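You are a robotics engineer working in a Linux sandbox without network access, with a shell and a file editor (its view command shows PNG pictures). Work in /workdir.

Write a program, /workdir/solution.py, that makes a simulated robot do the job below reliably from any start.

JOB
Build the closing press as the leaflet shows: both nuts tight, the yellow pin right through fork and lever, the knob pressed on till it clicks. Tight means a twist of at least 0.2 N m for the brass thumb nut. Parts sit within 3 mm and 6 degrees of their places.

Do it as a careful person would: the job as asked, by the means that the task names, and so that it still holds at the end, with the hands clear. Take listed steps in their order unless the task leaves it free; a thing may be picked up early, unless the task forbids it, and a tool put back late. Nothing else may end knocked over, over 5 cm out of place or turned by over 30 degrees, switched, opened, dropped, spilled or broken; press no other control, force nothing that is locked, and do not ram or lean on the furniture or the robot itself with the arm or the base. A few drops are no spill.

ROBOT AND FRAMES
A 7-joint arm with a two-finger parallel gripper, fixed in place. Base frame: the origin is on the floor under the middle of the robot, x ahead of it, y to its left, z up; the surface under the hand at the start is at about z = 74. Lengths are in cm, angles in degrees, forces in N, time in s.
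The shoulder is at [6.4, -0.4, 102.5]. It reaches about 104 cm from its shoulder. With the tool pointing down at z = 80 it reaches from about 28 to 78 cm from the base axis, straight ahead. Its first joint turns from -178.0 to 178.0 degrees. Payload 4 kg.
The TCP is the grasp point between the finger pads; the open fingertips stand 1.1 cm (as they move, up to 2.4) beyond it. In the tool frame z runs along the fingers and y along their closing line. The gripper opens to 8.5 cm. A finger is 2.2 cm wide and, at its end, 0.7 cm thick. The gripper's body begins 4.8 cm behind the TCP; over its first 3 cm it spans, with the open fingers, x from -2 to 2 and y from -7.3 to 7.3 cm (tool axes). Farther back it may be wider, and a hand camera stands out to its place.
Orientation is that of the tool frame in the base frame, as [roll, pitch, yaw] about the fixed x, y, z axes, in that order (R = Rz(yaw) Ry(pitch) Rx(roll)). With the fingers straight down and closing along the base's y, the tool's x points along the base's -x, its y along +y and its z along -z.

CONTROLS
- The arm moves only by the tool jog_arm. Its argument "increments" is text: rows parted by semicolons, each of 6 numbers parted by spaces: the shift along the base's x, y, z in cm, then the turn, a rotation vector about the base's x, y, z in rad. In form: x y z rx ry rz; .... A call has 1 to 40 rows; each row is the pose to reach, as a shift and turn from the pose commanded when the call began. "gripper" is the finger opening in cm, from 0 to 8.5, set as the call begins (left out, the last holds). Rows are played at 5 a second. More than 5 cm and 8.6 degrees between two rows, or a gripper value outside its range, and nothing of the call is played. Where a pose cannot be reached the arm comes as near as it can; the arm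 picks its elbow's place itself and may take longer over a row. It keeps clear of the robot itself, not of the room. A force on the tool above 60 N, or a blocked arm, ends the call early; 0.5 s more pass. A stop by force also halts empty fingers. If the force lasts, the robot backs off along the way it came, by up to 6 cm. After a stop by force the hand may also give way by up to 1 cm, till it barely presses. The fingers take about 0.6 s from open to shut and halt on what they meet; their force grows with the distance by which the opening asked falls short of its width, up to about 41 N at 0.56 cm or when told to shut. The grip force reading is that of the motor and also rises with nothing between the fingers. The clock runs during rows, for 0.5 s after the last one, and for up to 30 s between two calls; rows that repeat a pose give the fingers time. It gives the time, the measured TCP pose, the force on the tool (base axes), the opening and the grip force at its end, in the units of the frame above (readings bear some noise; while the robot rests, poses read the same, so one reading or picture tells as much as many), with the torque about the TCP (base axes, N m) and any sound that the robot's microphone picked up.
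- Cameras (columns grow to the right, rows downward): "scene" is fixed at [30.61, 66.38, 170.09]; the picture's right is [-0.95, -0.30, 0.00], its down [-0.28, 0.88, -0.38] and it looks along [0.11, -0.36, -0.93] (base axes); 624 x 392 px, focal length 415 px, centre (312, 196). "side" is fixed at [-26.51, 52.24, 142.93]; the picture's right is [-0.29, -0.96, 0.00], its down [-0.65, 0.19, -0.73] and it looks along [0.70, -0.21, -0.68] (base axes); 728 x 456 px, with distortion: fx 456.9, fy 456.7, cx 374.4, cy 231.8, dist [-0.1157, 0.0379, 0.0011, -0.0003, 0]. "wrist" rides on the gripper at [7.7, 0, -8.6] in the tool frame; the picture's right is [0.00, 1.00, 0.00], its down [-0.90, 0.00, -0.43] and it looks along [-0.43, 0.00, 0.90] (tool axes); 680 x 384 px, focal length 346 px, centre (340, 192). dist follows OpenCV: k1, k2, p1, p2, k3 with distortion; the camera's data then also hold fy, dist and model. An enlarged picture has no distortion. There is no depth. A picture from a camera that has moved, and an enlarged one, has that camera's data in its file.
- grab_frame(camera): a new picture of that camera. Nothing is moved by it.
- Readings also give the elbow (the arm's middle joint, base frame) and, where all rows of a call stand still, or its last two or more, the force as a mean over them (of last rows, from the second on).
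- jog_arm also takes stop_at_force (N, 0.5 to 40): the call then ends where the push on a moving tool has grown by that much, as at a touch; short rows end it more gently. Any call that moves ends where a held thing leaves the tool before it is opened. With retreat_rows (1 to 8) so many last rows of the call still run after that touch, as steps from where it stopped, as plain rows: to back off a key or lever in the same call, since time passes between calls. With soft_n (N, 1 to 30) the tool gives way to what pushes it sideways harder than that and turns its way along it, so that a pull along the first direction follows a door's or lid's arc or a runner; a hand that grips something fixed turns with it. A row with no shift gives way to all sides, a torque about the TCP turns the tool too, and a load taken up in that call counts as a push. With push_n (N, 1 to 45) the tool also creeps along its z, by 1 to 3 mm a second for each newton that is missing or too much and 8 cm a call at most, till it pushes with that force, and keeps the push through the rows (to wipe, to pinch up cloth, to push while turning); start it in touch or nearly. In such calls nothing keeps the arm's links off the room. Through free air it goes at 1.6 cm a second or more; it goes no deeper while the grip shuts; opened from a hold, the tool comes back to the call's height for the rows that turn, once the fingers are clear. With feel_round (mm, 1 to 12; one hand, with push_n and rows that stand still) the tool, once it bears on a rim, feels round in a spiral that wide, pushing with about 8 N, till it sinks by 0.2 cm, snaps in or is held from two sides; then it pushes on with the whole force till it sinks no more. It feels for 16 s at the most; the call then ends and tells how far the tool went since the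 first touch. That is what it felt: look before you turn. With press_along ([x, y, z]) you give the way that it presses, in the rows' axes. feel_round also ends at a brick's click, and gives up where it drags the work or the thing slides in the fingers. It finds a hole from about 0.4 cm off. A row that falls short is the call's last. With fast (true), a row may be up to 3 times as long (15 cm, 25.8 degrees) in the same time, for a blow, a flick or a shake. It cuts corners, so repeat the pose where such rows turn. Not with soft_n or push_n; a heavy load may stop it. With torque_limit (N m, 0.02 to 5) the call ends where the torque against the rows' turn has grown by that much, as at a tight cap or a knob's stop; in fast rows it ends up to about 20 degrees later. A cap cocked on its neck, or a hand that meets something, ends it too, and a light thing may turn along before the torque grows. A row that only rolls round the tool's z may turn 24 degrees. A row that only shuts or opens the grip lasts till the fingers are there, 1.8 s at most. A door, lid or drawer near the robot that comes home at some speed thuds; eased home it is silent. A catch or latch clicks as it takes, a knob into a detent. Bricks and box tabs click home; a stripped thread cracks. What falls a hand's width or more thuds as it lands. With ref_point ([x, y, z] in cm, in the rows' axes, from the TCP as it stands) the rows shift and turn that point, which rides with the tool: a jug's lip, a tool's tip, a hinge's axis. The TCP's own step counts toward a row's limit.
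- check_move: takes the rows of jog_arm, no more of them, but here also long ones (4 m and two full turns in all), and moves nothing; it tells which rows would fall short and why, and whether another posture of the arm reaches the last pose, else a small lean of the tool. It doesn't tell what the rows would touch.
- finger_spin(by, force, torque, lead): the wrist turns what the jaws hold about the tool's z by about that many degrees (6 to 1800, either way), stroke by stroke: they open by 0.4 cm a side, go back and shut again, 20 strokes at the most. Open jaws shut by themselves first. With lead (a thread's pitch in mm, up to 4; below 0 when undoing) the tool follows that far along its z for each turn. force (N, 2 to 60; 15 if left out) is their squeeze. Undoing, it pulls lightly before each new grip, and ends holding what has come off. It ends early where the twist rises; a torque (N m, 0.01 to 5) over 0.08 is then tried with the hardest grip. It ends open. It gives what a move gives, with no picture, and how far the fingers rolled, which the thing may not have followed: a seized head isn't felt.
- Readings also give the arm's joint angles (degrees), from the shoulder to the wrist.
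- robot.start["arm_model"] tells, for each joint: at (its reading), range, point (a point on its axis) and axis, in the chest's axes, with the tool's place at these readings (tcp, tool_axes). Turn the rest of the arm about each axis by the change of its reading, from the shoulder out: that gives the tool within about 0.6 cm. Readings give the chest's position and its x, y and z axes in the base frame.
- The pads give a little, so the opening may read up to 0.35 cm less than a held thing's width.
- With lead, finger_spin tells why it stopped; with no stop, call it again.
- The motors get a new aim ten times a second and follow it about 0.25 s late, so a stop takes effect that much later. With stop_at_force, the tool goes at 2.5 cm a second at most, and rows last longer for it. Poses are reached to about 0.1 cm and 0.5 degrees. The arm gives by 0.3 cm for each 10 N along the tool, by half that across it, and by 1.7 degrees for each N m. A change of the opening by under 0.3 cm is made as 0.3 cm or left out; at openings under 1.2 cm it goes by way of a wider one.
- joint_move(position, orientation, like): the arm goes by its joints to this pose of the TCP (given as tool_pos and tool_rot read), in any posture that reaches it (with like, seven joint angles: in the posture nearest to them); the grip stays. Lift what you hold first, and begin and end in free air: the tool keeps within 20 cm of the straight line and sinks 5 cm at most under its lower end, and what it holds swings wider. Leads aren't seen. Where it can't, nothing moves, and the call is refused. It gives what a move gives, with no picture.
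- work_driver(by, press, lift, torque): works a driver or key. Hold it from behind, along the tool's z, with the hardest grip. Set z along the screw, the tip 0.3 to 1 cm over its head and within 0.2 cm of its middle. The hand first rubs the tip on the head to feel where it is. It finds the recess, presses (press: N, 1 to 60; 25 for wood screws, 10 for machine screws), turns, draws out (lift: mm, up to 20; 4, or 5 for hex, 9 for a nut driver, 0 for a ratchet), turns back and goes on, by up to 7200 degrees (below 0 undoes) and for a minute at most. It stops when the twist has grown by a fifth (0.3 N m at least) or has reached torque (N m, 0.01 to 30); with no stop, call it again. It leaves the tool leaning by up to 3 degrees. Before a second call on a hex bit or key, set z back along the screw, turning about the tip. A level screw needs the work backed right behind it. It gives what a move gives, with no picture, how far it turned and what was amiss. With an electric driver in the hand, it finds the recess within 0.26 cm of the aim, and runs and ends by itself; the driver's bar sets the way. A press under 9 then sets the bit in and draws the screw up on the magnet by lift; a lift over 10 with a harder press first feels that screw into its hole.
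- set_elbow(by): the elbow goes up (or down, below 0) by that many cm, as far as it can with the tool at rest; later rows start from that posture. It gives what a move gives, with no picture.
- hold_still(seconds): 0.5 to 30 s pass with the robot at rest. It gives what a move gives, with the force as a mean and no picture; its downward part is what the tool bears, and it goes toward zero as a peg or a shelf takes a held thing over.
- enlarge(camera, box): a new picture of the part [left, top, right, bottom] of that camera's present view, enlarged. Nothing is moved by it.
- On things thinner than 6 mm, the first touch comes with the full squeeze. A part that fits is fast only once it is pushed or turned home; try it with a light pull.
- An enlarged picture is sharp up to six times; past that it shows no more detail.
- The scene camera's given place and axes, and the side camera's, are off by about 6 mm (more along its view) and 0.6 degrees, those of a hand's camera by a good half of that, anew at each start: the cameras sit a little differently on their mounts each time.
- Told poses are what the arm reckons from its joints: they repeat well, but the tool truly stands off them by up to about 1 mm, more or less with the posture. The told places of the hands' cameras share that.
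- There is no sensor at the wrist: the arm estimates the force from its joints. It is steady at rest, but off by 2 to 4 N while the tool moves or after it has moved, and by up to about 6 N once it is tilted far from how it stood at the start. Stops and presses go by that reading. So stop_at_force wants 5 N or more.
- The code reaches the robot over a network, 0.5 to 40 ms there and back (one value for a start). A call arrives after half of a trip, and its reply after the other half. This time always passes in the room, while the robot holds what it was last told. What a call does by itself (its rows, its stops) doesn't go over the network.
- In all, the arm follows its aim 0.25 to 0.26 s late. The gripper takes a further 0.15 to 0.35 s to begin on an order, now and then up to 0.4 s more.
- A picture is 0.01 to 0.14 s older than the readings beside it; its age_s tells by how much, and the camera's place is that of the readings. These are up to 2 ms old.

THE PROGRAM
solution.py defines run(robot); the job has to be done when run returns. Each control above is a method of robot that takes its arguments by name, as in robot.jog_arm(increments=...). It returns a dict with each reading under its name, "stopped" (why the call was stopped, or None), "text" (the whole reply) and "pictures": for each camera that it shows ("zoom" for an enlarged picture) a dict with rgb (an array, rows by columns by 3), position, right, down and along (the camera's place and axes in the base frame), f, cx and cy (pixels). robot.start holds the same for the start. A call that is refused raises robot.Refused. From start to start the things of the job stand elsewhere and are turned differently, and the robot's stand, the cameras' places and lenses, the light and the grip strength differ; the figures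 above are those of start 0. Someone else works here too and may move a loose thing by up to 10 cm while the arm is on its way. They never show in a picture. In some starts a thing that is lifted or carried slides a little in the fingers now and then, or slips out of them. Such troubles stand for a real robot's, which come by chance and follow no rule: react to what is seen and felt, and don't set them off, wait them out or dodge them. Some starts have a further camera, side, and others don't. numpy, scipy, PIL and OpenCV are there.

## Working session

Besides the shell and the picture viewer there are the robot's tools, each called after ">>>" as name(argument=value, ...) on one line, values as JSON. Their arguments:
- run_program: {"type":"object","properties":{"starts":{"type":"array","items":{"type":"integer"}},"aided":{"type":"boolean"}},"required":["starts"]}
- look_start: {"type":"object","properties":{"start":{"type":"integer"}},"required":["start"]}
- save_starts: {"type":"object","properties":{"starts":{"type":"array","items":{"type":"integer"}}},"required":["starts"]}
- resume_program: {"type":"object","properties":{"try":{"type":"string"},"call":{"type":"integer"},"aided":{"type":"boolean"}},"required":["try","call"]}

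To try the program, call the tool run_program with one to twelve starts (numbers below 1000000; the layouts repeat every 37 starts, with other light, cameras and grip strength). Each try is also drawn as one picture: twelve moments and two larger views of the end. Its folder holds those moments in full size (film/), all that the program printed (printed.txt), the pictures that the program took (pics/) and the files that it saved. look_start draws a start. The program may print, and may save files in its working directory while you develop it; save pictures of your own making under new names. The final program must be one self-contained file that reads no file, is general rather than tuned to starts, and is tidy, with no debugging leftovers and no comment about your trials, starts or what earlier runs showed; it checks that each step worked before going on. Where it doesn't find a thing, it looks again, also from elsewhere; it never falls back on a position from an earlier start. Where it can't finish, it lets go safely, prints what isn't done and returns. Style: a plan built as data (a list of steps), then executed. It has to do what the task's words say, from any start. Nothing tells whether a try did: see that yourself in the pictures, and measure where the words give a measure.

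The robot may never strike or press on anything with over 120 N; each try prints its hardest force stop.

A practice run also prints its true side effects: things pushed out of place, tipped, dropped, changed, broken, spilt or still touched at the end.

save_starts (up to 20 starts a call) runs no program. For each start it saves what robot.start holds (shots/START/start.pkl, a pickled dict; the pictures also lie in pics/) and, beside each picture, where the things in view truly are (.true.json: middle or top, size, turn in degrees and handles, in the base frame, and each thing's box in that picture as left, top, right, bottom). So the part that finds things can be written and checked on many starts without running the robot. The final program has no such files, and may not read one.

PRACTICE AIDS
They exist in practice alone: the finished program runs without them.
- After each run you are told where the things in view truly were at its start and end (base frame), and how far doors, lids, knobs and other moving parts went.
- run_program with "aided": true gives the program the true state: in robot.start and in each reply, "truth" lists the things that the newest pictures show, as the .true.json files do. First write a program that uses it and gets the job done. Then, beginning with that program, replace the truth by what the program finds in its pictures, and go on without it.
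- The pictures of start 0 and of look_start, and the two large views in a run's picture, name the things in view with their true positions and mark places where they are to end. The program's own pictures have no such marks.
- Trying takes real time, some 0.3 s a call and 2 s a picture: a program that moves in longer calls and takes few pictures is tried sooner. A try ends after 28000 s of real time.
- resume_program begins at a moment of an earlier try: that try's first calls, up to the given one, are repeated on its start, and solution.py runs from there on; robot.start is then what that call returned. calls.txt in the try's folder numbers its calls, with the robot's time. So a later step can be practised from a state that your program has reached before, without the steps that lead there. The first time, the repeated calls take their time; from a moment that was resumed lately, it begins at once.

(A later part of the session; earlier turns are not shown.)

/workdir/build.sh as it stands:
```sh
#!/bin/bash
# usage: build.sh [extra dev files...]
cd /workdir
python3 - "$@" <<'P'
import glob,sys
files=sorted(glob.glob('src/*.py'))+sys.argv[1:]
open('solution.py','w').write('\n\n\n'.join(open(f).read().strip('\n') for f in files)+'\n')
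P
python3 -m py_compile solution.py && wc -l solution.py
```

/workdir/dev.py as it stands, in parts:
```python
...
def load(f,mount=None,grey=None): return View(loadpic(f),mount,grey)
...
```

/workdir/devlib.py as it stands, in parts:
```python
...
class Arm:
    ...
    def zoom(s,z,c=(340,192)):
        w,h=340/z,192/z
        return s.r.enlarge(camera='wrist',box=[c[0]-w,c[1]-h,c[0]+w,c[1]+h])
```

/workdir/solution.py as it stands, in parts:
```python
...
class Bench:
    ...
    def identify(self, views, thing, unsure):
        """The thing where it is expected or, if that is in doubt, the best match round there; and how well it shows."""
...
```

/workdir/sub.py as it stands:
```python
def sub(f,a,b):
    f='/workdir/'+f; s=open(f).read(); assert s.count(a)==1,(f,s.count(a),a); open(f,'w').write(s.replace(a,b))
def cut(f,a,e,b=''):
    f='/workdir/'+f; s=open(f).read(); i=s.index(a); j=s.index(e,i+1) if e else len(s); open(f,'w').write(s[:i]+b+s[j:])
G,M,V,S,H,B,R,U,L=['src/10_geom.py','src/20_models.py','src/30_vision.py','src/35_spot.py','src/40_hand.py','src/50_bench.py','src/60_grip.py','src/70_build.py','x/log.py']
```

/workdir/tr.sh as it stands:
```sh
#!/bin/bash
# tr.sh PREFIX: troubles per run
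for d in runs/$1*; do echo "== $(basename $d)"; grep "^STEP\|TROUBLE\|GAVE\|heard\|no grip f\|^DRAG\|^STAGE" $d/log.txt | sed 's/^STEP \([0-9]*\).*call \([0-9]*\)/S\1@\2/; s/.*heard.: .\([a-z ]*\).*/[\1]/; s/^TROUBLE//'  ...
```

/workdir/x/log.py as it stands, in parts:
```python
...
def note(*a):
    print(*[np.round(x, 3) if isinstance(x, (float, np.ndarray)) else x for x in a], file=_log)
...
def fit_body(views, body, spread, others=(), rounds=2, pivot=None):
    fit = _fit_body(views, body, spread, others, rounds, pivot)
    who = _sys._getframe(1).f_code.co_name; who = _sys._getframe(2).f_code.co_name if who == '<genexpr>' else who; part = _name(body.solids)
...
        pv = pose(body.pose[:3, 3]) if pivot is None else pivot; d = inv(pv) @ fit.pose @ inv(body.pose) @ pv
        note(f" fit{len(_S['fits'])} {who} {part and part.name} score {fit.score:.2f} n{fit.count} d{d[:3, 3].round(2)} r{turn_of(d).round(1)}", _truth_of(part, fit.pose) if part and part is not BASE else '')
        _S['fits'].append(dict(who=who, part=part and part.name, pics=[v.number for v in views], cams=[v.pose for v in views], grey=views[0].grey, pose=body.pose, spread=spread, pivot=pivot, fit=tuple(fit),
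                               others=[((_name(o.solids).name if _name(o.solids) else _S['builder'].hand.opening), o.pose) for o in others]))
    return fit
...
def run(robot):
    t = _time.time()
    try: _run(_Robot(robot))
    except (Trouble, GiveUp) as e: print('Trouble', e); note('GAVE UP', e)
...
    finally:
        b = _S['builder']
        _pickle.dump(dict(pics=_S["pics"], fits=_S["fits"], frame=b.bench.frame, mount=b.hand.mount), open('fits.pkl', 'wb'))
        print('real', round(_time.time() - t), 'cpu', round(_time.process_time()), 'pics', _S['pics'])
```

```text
    flat, propped = (fit_body(views, body_of(guess), spread, others, pivot=pivot)
    ^^^^^^^^^^^^^
  File "solution.py", line 1031, in <genexpr>
    flat, propped = (fit_body(views, body_of(guess), spread, others, pivot=pivot)
                     ~~~~~~~~^^^^^^^^^^^^^^^^^^^^^^^^^^^^^^^^^^^^^^^^^^^^^^^^^^^^
  File "solution.py", line 1867, in fit_body
    _S['fits'].append(dict(who=who, part=part and part.name, pics=[v.number for v in views], cams=[v.pose for v in views], grey=views[0].grey, pose=body.pose, spread=spread, pivot=pivot, fit=tuple(fit),
                                                                                                                                ~~~~~^^^
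IndexError: list index out of range

start 63: the program crashed; ended at 107 s after 51 calls; force stops 0; side effects: none; picture: runs/038_start63/film.png
truly, at the start (base frame, cm): brass die middle [34.0, 39.6, 75.1], turned 24.0 degrees; ram bar middle [27.5, 48.8, 74.7], turned -41.0 degrees; black punch middle [48.1, 34.3, 75.9], turned -125.0 degrees; blue bridge middle [44.2, 20.7, 76.5], turned 141.0 degrees; push rod middle [48.0, 56.6, 75.9], turned 29.0 degrees; steel lever middle [16.3, 47.4, 75.4], turned -101.0 degrees; yellow pivot pin middle [73.9, 44.5, 74.6], turned -133.0 degrees; return spring middle [28.7, 67.3, 76.2], turned 107.0 degrees; red spacer middle [32.2, 55.7, 75.0], turned -161.0 degrees; return spring middle [41.3, 36.8, 76.2], turned -44.0 degrees; red spacer middle [43.2, 60.0, 75.0], turned -5.0 degrees; black ball knob middle [33.7, 28.8, 75.3], turned 82.0 degrees; brass thumb nut middle [17.2, 58.3, 74.7], turned -34.0 degrees; brass thumb nut middle [25.8, 58.4, 74.7], turned 56.0 degrees; pin rack middle [57.6, 40.0, 75.1], turned -45.0 degrees
truly, at the end (base frame, cm): brass die middle [34.0, 39.6, 75.1], turned 24.0 degrees; ram bar middle [27.5, 48.8, 74.7], turned -41.0 degrees; black punch middle [48.1, 34.3, 75.9], turned -125.0 degrees; blue bridge middle [44.2, 20.7, 76.5], turned 141.0 degrees; push rod middle [48.0, 56.6, 75.9], turned 29.0 degrees; steel lever middle [16.3, 47.4, 75.4], turned -101.0 degrees; yellow pivot pin middle [73.9, 44.5, 74.6], turned -133.0 degrees; return spring middle [28.7, 67.3, 76.2], turned 107.0 degrees; red spacer middle [32.2, 55.7, 75.0], turned -161.0 degrees; return spring middle [41.3, 36.8, 76.2], turned -44.0 degrees; red spacer middle [43.2, 60.0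, 75.0], turned -5.0 degrees; black ball knob middle [33.7, 28.8, 75.3], turned 82.0 degrees; brass thumb nut middle [17.2, 58.3, 74.7], turned -34.0 degrees; brass thumb nut middle [25.8, 58.4, 74.7], turned 56.0 degrees; leaflet middle [61.3, 69.9, 87.3], turned -48.0 degrees; pin rack middle [57.6, 40.0, 75.1], turned -45.0 degrees
 pics 24
Traceback (most recent call last):
  File "solution.py", line 1924, in run
    try: _run(_Robot(robot))
         ~~~~^^^^^^^^^^^^^^^
  File "solution.py", line 1812, in run
    builder.prepare()
    ~~~~~~~~~~~~~~~^^
  File "solution.py", line 1456, in prepare
    self.keep_in_reach(step, thing, bench.obstacles(views, thing))
    ~~~~~~~~~~~~~~~~~~^^^^^^^^^^^^^^^^^^^^^^^^^^^^^^^^^^^^^^^^^^^^
  File "solution.py", line 1466, in keep_in_reach
    if self.shift(step, *self.find(step.part)):
                         ~~~~~~~~~^^^^^^^^^^^
  File "solution.py", line 1473, in find
    thing, around = self.bench.find(part, [step.part for step in self.steps_left])
                    ~~~~~~~~~~~~~~~^^^^^^^^^^^^^^^^^^^^^^^^^^^^^^^^^^^^^^^^^^^^^^^
  File "solution.py", line 1097, in find
    found, around = self.examine(thing, unsure)
                    ~~~~~~~~~~~~^^^^^^^^^^^^^^^
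  File "solution.py", line 1112, in examine
    score, thing = self.identify(views, thing, unsure)
                   ~~~~~~~~~~~~~^^^^^^^^^^^^^^^^^^^^^^
  File "solution.py", line 1126, in identify
    for guess in self.likeliest(views, thing.part, centre, (18, 18), taken)[:1]:
                 ~~~~~~~~~~~~~~^^^^^^^^^^^^^^^^^^^^^^^^^^^^^^^^^^^^^^^^^^^^
  File "solution.py", line 1081, in likeliest
    others = [other for other in self.loose if other.part is not part and self.measure(views, other)[0] > SHOWS]
                                                                          ~~~~~~~~~~~~^^^^^^^^^^^^^^
  File "solution.py", line 1031, in measure
    flat, propped = (fit_body(views, body_of(guess), spread, others, pivot=pivot)
    ^^^^^^^^^^^^^
  File "solution.py", line 1031, in <genexpr>
    flat, propped = (fit_body(views, body_of(guess), spread, others, pivot=pivot)
                     ~~~~~~~~^^^^^^^^^^^^^^^^^^^^^^^^^^^^^^^^^^^^^^^^^^^^^^^^^^^^
  File "solution.py", line 1867, in fit_body
    _S['fits'].append(dict(who=who, part=part and part.name, pics=[v.number for v in views], cams=[v.pose for v in views], grey=views[0].grey, pose=body.pose, spread=spread, pivot=pivot, fit=tuple(fit),
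                                                                                                                                ~~~~~^^^
IndexError: list index out of range

start 49: the program crashed; ended at 405 s after 211 calls; force stops 0; side effects: none; picture: runs/038_start49/film.png
truly, at the start (base frame, cm): brass die middle [39.4, 30.2, 75.1], turned -13.0 degrees; ram bar middle [28.4, 45.0, 74.7], turned -49.0 degrees; black punch middle [23.2, 31.3, 75.9], turned -137.0 degrees; blue bridge middle [49.0, 18.5, 76.5], turned 106.0 degrees; push rod middle [56.2, 47.8, 75.9], turned 119.0 degrees; steel lever middle [18.0, 43.5, 75.4], turned -161.0 degrees; yellow pivot pin middle [60.1, 41.2, 74.6], turned 86.0 degrees; return spring middle [28.6, 54.4, 76.2], turned 29.0 degrees; red spacer middle [33.5, 20.3, 75.0], turned 114.0 degrees; return spring middle [34.8, 49.0, 76.2], turned -157.0 degrees; red spacer middle [34.1, 62.6, 75.0], turned -157.0 degrees; black ball knob middle [27.2, 35.5, 75.3], turned 51.0 degrees; brass thumb nut middle [21.9, 53.9, 74.7], turned -10.0 degrees; brass thumb nut middle [40.8, 55.9, 74.7], turned -79.0 degrees
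truly, at the end (base frame, cm): brass die middle [46.3, 40.0, 75.9], turned -45.0 degrees; ram bar middle [46.3, 40.0, 80.8], turned 135.0 degrees; black punch middle [46.3, 40.0, 80.6], turned -149.0 degrees; blue bridge middle [49.0, 18.5, 76.5], turned 106.0 degrees; push rod middle [56.2, 47.8, 75.9], turned 119.0 degrees; steel lever middle [18.0, 43.5, 75.4], turned -161.0 degrees; yellow pivot pin middle [60.1, 41.2, 74.6], turned 86.0 degrees; return spring middle [50.2, 36.1, 77.8], turned 33.0 degrees; red spacer middle [42.4, 43.9, 82.5], turned 129.0 degrees; return spring middle [42.4, 43.9, 77.8], turned -165.0 degrees; red spacer middle [34.1, 62.6, 75.0], turned -157.0 degrees; black ball knob middle [27.2, 35.5, 75.3], turned 51.0 degrees; brass thumb nut middle [21.9, 53.9, 74.7], turned -10.0 degrees; brass thumb nut middle [40.8, 55.9, 74.7], turned -79.0 degrees; grey outlet spout middle [21.0, 63.2, 78.3], turned -45.0 degrees; yellow funnel middle [24.9, 68.8, 77.8], turned -45.0 degrees
  File "solution.py", line 1924, in run
    try: _run(_Robot(robot))
         ~~~~^^^^^^^^^^^^^^^
  File "solution.py", line 1814, in run
    builder.do(step)
    ~~~~~~~~~~^^^^^^
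  File "solution.py", line 1897, in _do_step
    note('STEP', index, step.name, 'call', _S['calls']); _dump(b, index); _do(b, step); _dump(b, index + 1); note('DONE', index, 'call', _S['calls'])
                                                                          ~~~^^^^^^^^^
  File "solution.py", line 1767, in do
    seat = self.fetch(step)
  File "solution.py", line 1490, in fetch
    thing, around = self.find(step.part)
                    ~~~~~~~~~^^^^^^^^^^^
  File "solution.py", line 1473, in find
    thing, around = self.bench.find(part, [step.part for step in self.steps_left])
                    ~~~~~~~~~~~~~~~^^^^^^^^^^^^^^^^^^^^^^^^^^^^^^^^^^^^^^^^^^^^^^^
  File "solution.py", line 1097, in find
    found, around = self.examine(thing, unsure)
                    ~~~~~~~~~~~~^^^^^^^^^^^^^^^
  File "solution.py", line 1112, in examine
    score, thing = self.identify(views, thing, unsure)
                   ~~~~~~~~~~~~~^^^^^^^^^^^^^^^^^^^^^^
  File "solution.py", line 1126, in identify
    for guess in self.likeliest(views, thing.part, centre, (18, 18), taken)[:1]:
                 ~~~~~~~~~~~~~~^^^^^^^^^^^^^^^^^^^^^^^^^^^^^^^^^^^^^^^^^^^^
  File "solution.py", line 1081, in likeliest
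    others = [other for other in self.loose if other.part is not part and self.measure(views, other)[0] > SHOWS]
                                                                          ~~~~~~~~~~~~^^^^^^^^^^^^^^
  File "solution.py", line 1031, in measure
    flat, propped = (fit_body(views, body_of(guess), spread, others, pivot=pivot)
    ^^^^^^^^^^^^^
  File "solution.py", line 1031, in <genexpr>
    flat, propped = (fit_body(views, body_of(guess), spread, others, pivot=pivot)
                     ~~~~~~~~^^^^^^^^^^^^^^^^^^^^^^^^^^^^^^^^^^^^^^^^^^^^^^^^^^^^
  File "solution.py", line 1867, in fit_body
    _S['fits'].append(dict(who=who, part=part and part.name, pics=[v.number for v in views], cams=[v.pose for v in views], grey=views[0].grey, pose=body.pose, spread=spread, pivot=pivot, fit=tuple(fit),
                                                                                                                                ~~~~~^^^
IndexError: list index out of range

start 65: the program crashed; ended at 177 s after 93 calls; force stops 0; side effects: none; picture: runs/038_start65/film.png
truly, at the start (base frame, cm): brass die middle [66.6, 32.5, 75.1], turned -146.0 degrees; ram bar middle [42.7, 61.2, 74.7], turned 138.0 degrees; black punch middle [59.1, 37.9, 75.9], turned -101.0 degrees; blue bridge middle [45.3, 25.6, 76.5], turned -44.0 degrees; push rod middle [36.6, 36.8, 75.9], turned -13.0 degrees; steel lever middle [27.3, 39.3, 75.4], turned -38.0 degrees; yellow pivot pin middle [51.1, 35.1, 74.6], turned 86.0 degrees; return spring middle [38.0, 57.9, 76.2], turned 105.0 degrees; red spacer middle [20.6, 39.0, 75.0], turned 41.0 degrees; return spring middle [45.9, 38.7, 76.2], turned -141.0 degrees; red spacer middle [24.6, 55.6,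 75.0], turned -155.0 degrees; black ball knob middle [35.0, 31.0, 75.3], turned -94.0 degrees; brass thumb nut middle [33.9, 62.6, 74.7], turned 83.0 degrees; brass thumb nut middle [33.7, 49.4, 74.7], turned -50.0 degrees; red catch cup middle [13.1, 62.6, 76.4], turned -45.0 degrees; grey outlet spout middle [21.0, 70.2, 78.3], turned -45.0 degrees
truly, at the end (base frame, cm): brass die middle [15.5, 52.0, 75.1], turned -105.0 degrees; ram bar middle [42.7, 61.2, 74.7], turned 138.0 degrees; black punch middle [59.1, 37.9, 75.9], turned -101.0 degrees; blue bridge middle [45.3, 25.6, 76.5], turned -44.0 degrees; push rod middle [36.6, 36.8, 75.9], turned -13.0 degrees; steel lever middle [27.3, 39.3, 75.4], turned -38.0 degrees; yellow pivot pin middle [51.1, 35.1, 74.6], turned 86.0 degrees; return spring middle [38.0, 57.9, 76.2], turned 105.0 degrees; red spacer middle [20.6, 39.0, 75.0], turned 41.0 degrees; return spring middle [45.9, 38.7, 76.2], turned -141.0 degrees; red spacer middle [24.6, 55.6, 75.0], turned -155.0 degrees; black ball knob middle [35.0, 31.0, 75.3], turned -94.0 degrees; brass thumb nut middle [33.9, 62.6, 74.7], turned 83.0 degrees; brass thumb nut middle [33.7, 49.4, 74.7], turned -50.0 degrees; red catch cup middle [13.1, 62.6, 76.4], turned -45.0 degrees; grey outlet spout middle [21.0, 70.2, 78.3], turned -45.0 degrees
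  File "solution.py", line 1924, in run
    try: _run(_Robot(robot))
         ~~~~^^^^^^^^^^^^^^^
  File "solution.py", line 1814, in run
    builder.do(step)
    ~~~~~~~~~~^^^^^^
  File "solution.py", line 1897, in _do_step
    note('STEP', index, step.name, 'call', _S['calls']); _dump(b, index); _do(b, step); _dump(b, index + 1); note('DONE', index, 'call', _S['calls'])
                                                                          ~~~^^^^^^^^^
  File "solution.py", line 1767, in do
    seat = self.fetch(step)
  File "solution.py", line 1490, in fetch
    thing, around = self.find(step.part)
                    ~~~~~~~~~^^^^^^^^^^^
  File "solution.py", line 1473, in find
    thing, around = self.bench.find(part, [step.part for step in self.steps_left])
                    ~~~~~~~~~~~~~~~^^^^^^^^^^^^^^^^^^^^^^^^^^^^^^^^^^^^^^^^^^^^^^^
  File "solution.py", line 1097, in find
    found, around = self.examine(thing, unsure)
                    ~~~~~~~~~~~~^^^^^^^^^^^^^^^
  File "solution.py", line 1112, in examine
    score, thing = self.identify(views, thing, unsure)
                   ~~~~~~~~~~~~~^^^^^^^^^^^^^^^^^^^^^^
  File "solution.py", line 1126, in identify
    for guess in self.likeliest(views, thing.part, centre, (18, 18), taken)[:1]:
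                 ~~~~~~~~~~~~~~^^^^^^^^^^^^^^^^^^^^^^^^^^^^^^^^^^^^^^^^^^^^
  File "solution.py", line 1081, in likeliest
    others = [other for other in self.loose if other.part is not part and self.measure(views, other)[0] > SHOWS]
                                                                          ~~~~~~~~~~~~^^^^^^^^^^^^^^
  File "solution.py", line 1031, in measure
    flat, propped = (fit_body(views, body_of(guess), spread, others, pivot=pivot)
    ^^^^^^^^^^^^^
  File "solution.py", line 1031, in <genexpr>
    flat, propped = (fit_body(views, body_of(guess), spread, others, pivot=pivot)
                     ~~~~~~~~^^^^^^^^^^^^^^^^^^^^^^^^^^^^^^^^^^^^^^^^^^^^^^^^^^^^
  File "solution.py", line 1867, in fit_body
    _S['fits'].append(dict(who=who, part=part and part.name, pics=[v.number for v in views], cams=[v.pose for v in views], grey=views[0].grey, pose=body.pose, spread=spread, pivot=pivot, fit=tuple(fit),
                                                                                                                                ~~~~~^^^
IndexError: list index out of range

start 66: the program crashed; ended at 1063 s after 385 calls; force stops 0; side effects: none; picture: runs/038_start66/film.png
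truly, at the start (base frame, cm): brass die middle [42.1, 29.2, 75.1], turned 113.0 degrees; ram bar middle [18.7, 50.5, 74.7], turned -48.0 degrees; black punch middle [53.3, 34.0, 75.9], turned 24.0 degrees; blue bridge middle [34.0, 39.2, 76.5], turned -53.0 degrees; push rod middle [30.2, 63.0, 75.9], turned -117.0 degrees; steel lever middle [14.9, 45.6, 75.4], turned -135.0 degrees; yellow pivot pin middle [49.8, 49.3, 74.6], turned 4.0 degrees; return spring middle [12.7, 58.6, 76.2], turned -19.0 degrees; red spacer middle [24.6, 75.1, 75.0], turned 20.0 degrees; return spring middle [39.8, 58.2, 76.2], turned 172.0 degrees; red spacer middle [8.5, 44.6, 75.0], turned -107.0 degrees; black ball knob middle [21.4, 34.8, 75.3], turned 116.0 degrees; brass thumb nut middle [4.3, 59.9, 74.7], turned -155.0 degrees; brass thumb nut middle [26.7, 50.3, 74.7], turned -18.0 degrees
truly, at the end (base frame, cm): brass die middle [35.7, 50.6, 75.9], turned 134.0 degrees; ram bar middle [35.7, 50.6, 80.8], turned -45.0 degrees; black punch middle [35.7, 50.6, 80.6], turned 38.0 degrees; blue bridge middle [36.9, 51.8, 86.1], turned -45.0 degrees; push rod middle [30.2, 63.0, 75.9], turned -117.0 degrees; steel lever middle [14.9, 45.6, 75.4], turned -135.0 degrees; yellow pivot pin middle [49.8, 49.3, 74.6], turned 4.0 degrees; return spring middle [39.5, 46.6, 77.8], turned -55.0 degrees; red spacer middle [39.6, 46.7, 82.5], turned -39.0 degrees; return spring middle [31.9, 54.5, 77.8], turned 167.0 degrees; red spacer middle [31.8, 54.5, 82.5], turned -137.0 degrees; black ball knob middle [21.4, 34.8, 75.3], turned 116.0 degrees; brass thumb nut middle [39.6, 46.7, 85.7], turned 93.0 degrees; brass thumb nut middle [31.8, 54.5, 85.7], turned -52.0 degrees; leaflet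 middle [54.2, 65.4, 87.3], turned -45.0 degrees; grey outlet spout middle [10.4, 73.8, 78.3], turned -45.0 degrees
  File "solution.py", line 1924, in run
    try: _run(_Robot(robot))
         ~~~~^^^^^^^^^^^^^^^
  File "solution.py", line 1814, in run
    builder.do(step)
    ~~~~~~~~~~^^^^^^
  File "solution.py", line 1897, in _do_step
    note('STEP', index, step.name, 'call', _S['calls']); _dump(b, index); _do(b, step); _dump(b, index + 1); note('DONE', index, 'call', _S['calls'])
                                                                          ~~~^^^^^^^^^
  File "solution.py", line 1767, in do
    seat = self.fetch(step)
  File "solution.py", line 1490, in fetch
    thing, around = self.find(step.part)
                    ~~~~~~~~~^^^^^^^^^^^
  File "solution.py", line 1473, in find
    thing, around = self.bench.find(part, [step.part for step in self.steps_left])
                    ~~~~~~~~~~~~~~~^^^^^^^^^^^^^^^^^^^^^^^^^^^^^^^^^^^^^^^^^^^^^^^
  File "solution.py", line 1097, in find
    found, around = self.examine(thing, unsure)
                    ~~~~~~~~~~~~^^^^^^^^^^^^^^^
  File "solution.py", line 1112, in examine
    score, thing = self.identify(views, thing, unsure)
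                   ~~~~~~~~~~~~~^^^^^^^^^^^^^^^^^^^^^^
  File "solution.py", line 1126, in identify
    for guess in self.likeliest(views, thing.part, centre, (18, 18), taken)[:1]:
                 ~~~~~~~~~~~~~~^^^^^^^^^^^^^^^^^^^^^^^^^^^^^^^^^^^^^^^^^^^^
  File "solution.py", line 1081, in likeliest
    others = [other for other in self.loose if other.part is not part and self.measure(views, other)[0] > SHOWS]
                                                                          ~~~~~~~~~~~~^^^^^^^^^^^^^^
  File "solution.py", line 1031, in measure
    flat, propped = (fit_body(views, body_of(guess), spread, others, pivot=pivot)
    ^^^^^^^^^^^^^
  File "solution.py", line 1031, in <genexpr>
    flat, propped = (fit_body(views, body_of(guess), spread, others, pivot=pivot)
                     ~~~~~~~~^^^^^^^^^^^^^^^^^^^^^^^^^^^^^^^^^^^^^^^^^^^^^^^^^^^^
  File "solution.py", line 1867, in fit_body
    _S['fits'].append(dict(who=who, part=part and part.name, pics=[v.number for v in views], cams=[v.pose for v in views], grey=views[0].grey, pose=body.pose, spread=spread, pivot=pivot, fit=tuple(fit),
                                                                                                                                ~~~~~^^^
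IndexError: list index out of range

start 71: the program crashed; ended at 185 s after 98 calls; force stops 0; side effects: none; picture: runs/038_start71/film.png
truly, at the start (base frame, cm): brass die middle [36.1, 28.0, 75.1], turned 162.0 degrees; ram bar middle [47.4, 23.5, 74.7], turned 173.0 degrees; black punch middle [45.3, -24.9, 75.9], turned 79.0 degrees; blue bridge middle [30.5, -15.8, 76.5], turned 106.0 degrees; push rod middle [39.9, -11.5, 75.9], turned -163.0 degrees; steel lever middle [29.6, 15.4, 75.4], turned 6.0 degrees; yellow pivot pin middle [57.6, -10.2, 74.6], turned 179.0 degrees; return spring middle [58.1, 12.7, 76.2], turned -14.0 degrees; red spacer middle [61.9, -1.5, 75.0], turned -153.0 degrees; return spring middle [52.0, 11.5, 76.2], turned -27.0 degrees; red spacer middle [59.5, 20.4, 75.0], turned 142.0 degrees; black ball knob middle [33.9, -4.2, 75.3], turned -72.0 degrees; brass thumb nut middle [39.1, 3.0, 74.7], turned 91.0 degrees; brass thumb nut middle [41.5, -4.1, 74.7], turned 165.0 degrees; red catch cup middle [38.5, 35.0, 76.4], turned -90.0 degrees; grey outlet spout middle [49.5, 34.8, 78.3], turned -90.0 degrees
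truly, at the end (base frame, cm): brass die middle [39.2, 13.7, 75.1], turned 120.0 degrees; ram bar middle [47.4, 23.5, 74.7], turned 173.0 degrees; black punch middle [45.3, -24.9, 75.9], turned 79.0 degrees; blue bridge middle [30.5, -15.8, 76.5], turned 106.0 degrees; push rod middle [39.9, -11.5, 75.9], turned -163.0 degrees; steel lever middle [29.6, 15.4, 75.4], turned 6.0 degrees; yellow pivot pin middle [57.6, -10.2, 74.6], turned 179.0 degrees; return spring middle [58.1, 12.7, 76.2], turned -14.0 degrees; red spacer middle [61.9, -1.5, 75.0], turned -153.0 degrees; return spring middle [52.0, 11.5, 76.2], turned -27.0 degrees; red spacer middle [59.5, 20.4, 75.0], turned 142.0 degrees; black ball knob middle [33.9, -4.2, 75.3], turned -72.0 degrees; brass thumb nut middle [39.1, 3.0, 74.7], turned 91.0 degrees; brass thumb nut middle [41.5, -4.1, 74.7], turned 165.0 degrees; grey outlet spout middle [49.5, 34.8, 78.3], turned -90.0 degrees; red catch cup middle [38.5, 35.0, 76.4], turned -90.0 degrees
  File "solution.py", line 1924, in run
    try: _run(_Robot(robot))
         ~~~~^^^^^^^^^^^^^^^
  File "solution.py", line 1814, in run
    builder.do(step)
    ~~~~~~~~~~^^^^^^
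  File "solution.py", line 1897, in _do_step
    note('STEP', index, step.name, 'call', _S['calls']); _dump(b, index); _do(b, step); _dump(b, index + 1); note('DONE', index, 'call', _S['calls'])
                                                                          ~~~^^^^^^^^^
  File "solution.py", line 1767, in do
    seat = self.fetch(step)
  File "solution.py", line 1490, in fetch
    thing, around = self.find(step.part)
                    ~~~~~~~~~^^^^^^^^^^^
  File "solution.py", line 1473, in find
    thing, around = self.bench.find(part, [step.part for step in self.steps_left])
                    ~~~~~~~~~~~~~~~^^^^^^^^^^^^^^^^^^^^^^^^^^^^^^^^^^^^^^^^^^^^^^^
  File "solution.py", line 1097, in find
    found, around = self.examine(thing, unsure)
                    ~~~~~~~~~~~~^^^^^^^^^^^^^^^
  File "solution.py", line 1112, in examine
    score, thing = self.identify(views, thing, unsure)
                   ~~~~~~~~~~~~~^^^^^^^^^^^^^^^^^^^^^^
  File "solution.py", line 1126, in identify
    for guess in self.likeliest(views, thing.part, centre, (18, 18), taken)[:1]:
                 ~~~~~~~~~~~~~~^^^^^^^^^^^^^^^^^^^^^^^^^^^^^^^^^^^^^^^^^^^^
  File "solution.py", line 1081, in likeliest
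    others = [other for other in self.loose if other.part is not part and self.measure(views, other)[0] > SHOWS]
                                                                          ~~~~~~~~~~~~^^^^^^^^^^^^^^
  File "solution.py", line 1031, in measure
    flat, propped = (fit_body(views, body_of(guess), spread, others, pivot=pivot)
    ^^^^^^^^^^^^^
  File "solution.py", line 1031, in <genexpr>
    flat, propped = (fit_body(views, body_of(guess), spread, others, pivot=pivot)
                     ~~~~~~~~^^^^^^^^^^^^^^^^^^^^^^^^^^^^^^^^^^^^^^^^^^^^^^^^^^^^
  File "solution.py", line 1867, in fit_body
    _S['fits'].append(dict(who=who, part=part and part.name, pics=[v.number for v in views], cams=[v.pose for v in views], grey=views[0].grey, pose=body.pose, spread=spread, pivot=pivot, fit=tuple(fit),
                                                                                                                                ~~~~~^^^
IndexError: list index out of range

start 72: the program crashed; ended at 1047 s after 383 calls; force stops 0; side effects: none; picture: runs/038_start72/film.png
truly, at the start (base frame, cm): brass die middle [36.2, 54.0, 75.1], turned -171.0 degrees; ram bar middle [28.2, 30.1, 74.7], turned 42.0 degrees; black punch middle [48.4, 38.4, 75.9], turned 115.0 degrees; blue bridge middle [35.4, 19.7, 76.5], turned -40.0 degrees; push rod middle [44.2, 22.2, 75.9], turned 152.0 degrees; steel lever middle [18.3, 44.5, 75.4], turned 62.0 degrees; yellow pivot pin middle [43.8, 49.6, 74.6], turned -126.0 degrees; return spring middle [8.8, 53.5, 76.2], turned 121.0 degrees; red spacer middle [25.9, 70.6, 75.0], turned -44.0 degrees; return spring middle [27.2, 54.7, 76.2], turned 19.0 degrees; red spacer middle [14.7, 39.2, 75.0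], turned -23.0 degrees; black ball knob middle [19.0, 53.3, 75.3], turned 166.0 degrees; brass thumb nut middle [27.7, 62.5, 74.7], turned 145.0 degrees; brass thumb nut middle [29.3, 40.1, 74.7], turned 36.0 degrees; pin rack middle [50.5, 32.9, 75.1], turned -45.0 degrees
truly, at the end (base frame, cm): brass die middle [35.7, 43.5, 75.9], turned -45.0 degrees; ram bar middle [35.7, 43.5, 80.8], turned 135.0 degrees; black punch middle [35.7, 43.5, 80.6], turned 116.0 degrees; blue bridge middle [36.9, 44.7, 86.1], turned -46.0 degrees; push rod middle [44.2, 22.2, 75.9], turned 152.0 degrees; steel lever middle [18.3, 44.5, 75.4], turned 62.0 degrees; yellow pivot pin middle [43.8, 49.6, 74.6], turned -126.0 degrees; return spring middle [31.8, 47.4, 77.8], turned 81.0 degrees; red spacer middle [31.8, 47.4, 82.5], turned -14.0 degrees; return spring middle [39.6, 39.6, 77.8], turned -26.0 degrees; red spacer middle [39.6, 39.6, 82.5], turned -55.0 degrees; black ball knob middle [19.0, 53.3, 75.3], turned 166.0 degrees; brass thumb nut middle [31.8, 47.4, 85.7], turned 93.0 degrees; brass thumb nut middle [39.6, 39.6, 85.7], turned 8.0 degrees; pin rack middle [50.5, 32.9, 75.1], turned -45.0 degrees
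  File "solution.py", line 1924, in run
    try: _run(_Robot(robot))
         ~~~~^^^^^^^^^^^^^^^
  File "solution.py", line 1814, in run
    builder.do(step)
    ~~~~~~~~~~^^^^^^
  File "solution.py", line 1897, in _do_step
    note('STEP', index, step.name, 'call', _S['calls']); _dump(b, index); _do(b, step); _dump(b, index + 1); note('DONE', index, 'call', _S['calls'])
                                                                          ~~~^^^^^^^^^
  File "solution.py", line 1767, in do
    seat = self.fetch(step)
  File "solution.py", line 1490, in fetch
    thing, around = self.find(step.part)
                    ~~~~~~~~~^^^^^^^^^^^
  File "solution.py", line 1473, in find
    thing, around = self.bench.find(part, [step.part for step in self.steps_left])
                    ~~~~~~~~~~~~~~~^^^^^^^^^^^^^^^^^^^^^^^^^^^^^^^^^^^^^^^^^^^^^^^
  File "solution.py", line 1097, in find
    found, around = self.examine(thing, unsure)
                    ~~~~~~~~~~~~^^^^^^^^^^^^^^^
  File "solution.py", line 1112, in examine
    score, thing = self.identify(views, thing, unsure)
                   ~~~~~~~~~~~~~^^^^^^^^^^^^^^^^^^^^^^
  File "solution.py", line 1126, in identify
    for guess in self.likeliest(views, thing.part, centre, (18, 18), taken)[:1]:
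                 ~~~~~~~~~~~~~~^^^^^^^^^^^^^^^^^^^^^^^^^^^^^^^^^^^^^^^^^^^^
  File "solution.py", line 1081, in likeliest
    others = [other for other in self.loose if other.part is not part and self.measure(views, other)[0] > SHOWS]
                                                                          ~~~~~~~~~~~~^^^^^^^^^^^^^^
  File "solution.py", line 1031, in measure
    flat, propped = (fit_body(views, body_of(guess), spread, others, pivot=pivot)
    ^^^^^^^^^^^^^
  File "solution.py", line 1031, in <genexpr>
    flat, propped = (fit_body(views, body_of(guess), spread, others, pivot=pivot)
                     ~~~~~~~~^^^^^^^^^^^^^^^^^^^^^^^^^^^^^^^^^^^^^^^^^^^^^^^^^^^^
  File "solution.py", line 1867, in fit_body
    _S['fits'].append(dict(who=who, part=part and part.name, pics=[v.number for v in views], cams=[v.pose for v in views], grey=views[0].grey, pose=body.pose, spread=spread, pivot=pivot, fit=tuple(fit),
                                                                                                                                ~~~~~^^^
IndexError: list index out of range
```

```bash
cd /workdir; python3 - <<'E'
from sub import *
sub(L,"    if who != 'calibrate' and not any(fr.name == 'candidates' for fr in _tb.extract_stack()[-5:]):","    if views and who != 'calibrate' and not any(fr.name in ('candidates', 'likeliest') for fr in _tb.extract_stack()[-6:]):")
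sub(L,"    finally:\n","    except Exception as e: note('CRASH', _tb.format_exc()); raise SystemExit(f'crash: {e!r}') from None\n    finally:\n")
E
./build.sh x/log.py
mkdir -p /tmp/lt && cd /tmp/lt && cat > t.py <<'E'
import sys,runpy,pickle,glob,os,json,cv2,numpy as np,types
g=runpy.run_path('/workdir/solution.py'); g=g['run'].__globals__
run='037_start26'; D=pickle.load(open(f'/workdir/runs/{run}/fits.pkl','rb')); d=pickle.load(open(f'/workdir/runs/{run}/state_2.pkl','rb'))
f=D['fits'][84]; print(f['who'],f['part'])
fs=sorted(glob.glob(f'/workdir/runs/{run}/pics/*zoom.png'),key=lambda s:int(os.path.basename(s).split('_')[0]))
def ld(p):
    j=json.load(open(p[:-3]+'json')); j['rgb']=cv2.imread(p)[:,:,::-1].copy(); return g['View'](j,d['mount'],d['grey'])
V=[ld(fs[n-1+len(fs)-D['pics']]) for n in f['pics']]
th=lambda L:[g['Thing'](g['_PARTS'][n],p) for n,p in L]
b=g['Bench'](None); b.frame=d['frame']; b.built=th(d['built']); b.loose=[o for o in th(d['loose']) if o.part.name!='spring']
s,x=b.identify(V,g['Thing'](g['SPRING'],f['pose']),True); print(s,g['middle_of'](x))
E
python3 t.py; cat log.txt | cut -c1-100; cd /workdir; ./tr.sh 038 250 | grep -v '^$'
```

```text
1930 solution.py
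measure spring
0.870497312743359 [43.47 50.53 79.3 ]
 fit0 measure spring score 0.25 n147 d[-0.1 -0.2  0. ] r[0. 0. 0.] 
 fit1 measure spring score 0.25 n145 d[-0.08 -0.25  0.01] r[ 1.4 -0.9  0. ] 
 fit2 measure spring score 0.87 n306 d[ 0.   -0.    0.01] r[0. 0. 0.] 
 fit3 measure spring score 0.88 n303 d[0.03 0.   0.05] r[ 1.1 -0.5 -0. ] 
== 038_start37
 S2@96;
== 038_start41
 S7@254; the bridge is no longer where it was;
== 038_start49
 S6@205;
== 038_start59
 S10@390;
== 038_start60
 S13@476; [snap];
== 038_start62
 S0@42; the part slipped out of the fingers; S3@121;
== 038_start63
== 038_start64
 S3@125; the part slipped out of the fingers;
== 038_start65
 S0@44; no grip fetch die; STAGE die [-25.25 -18.25 0. ];
== 038_start66
 S10@379;
== 038_start71
 S0@46; no grip fetch die; STAGE die [-13.25 -11.75 0. ];
== 038_start72
 S10@377;
```

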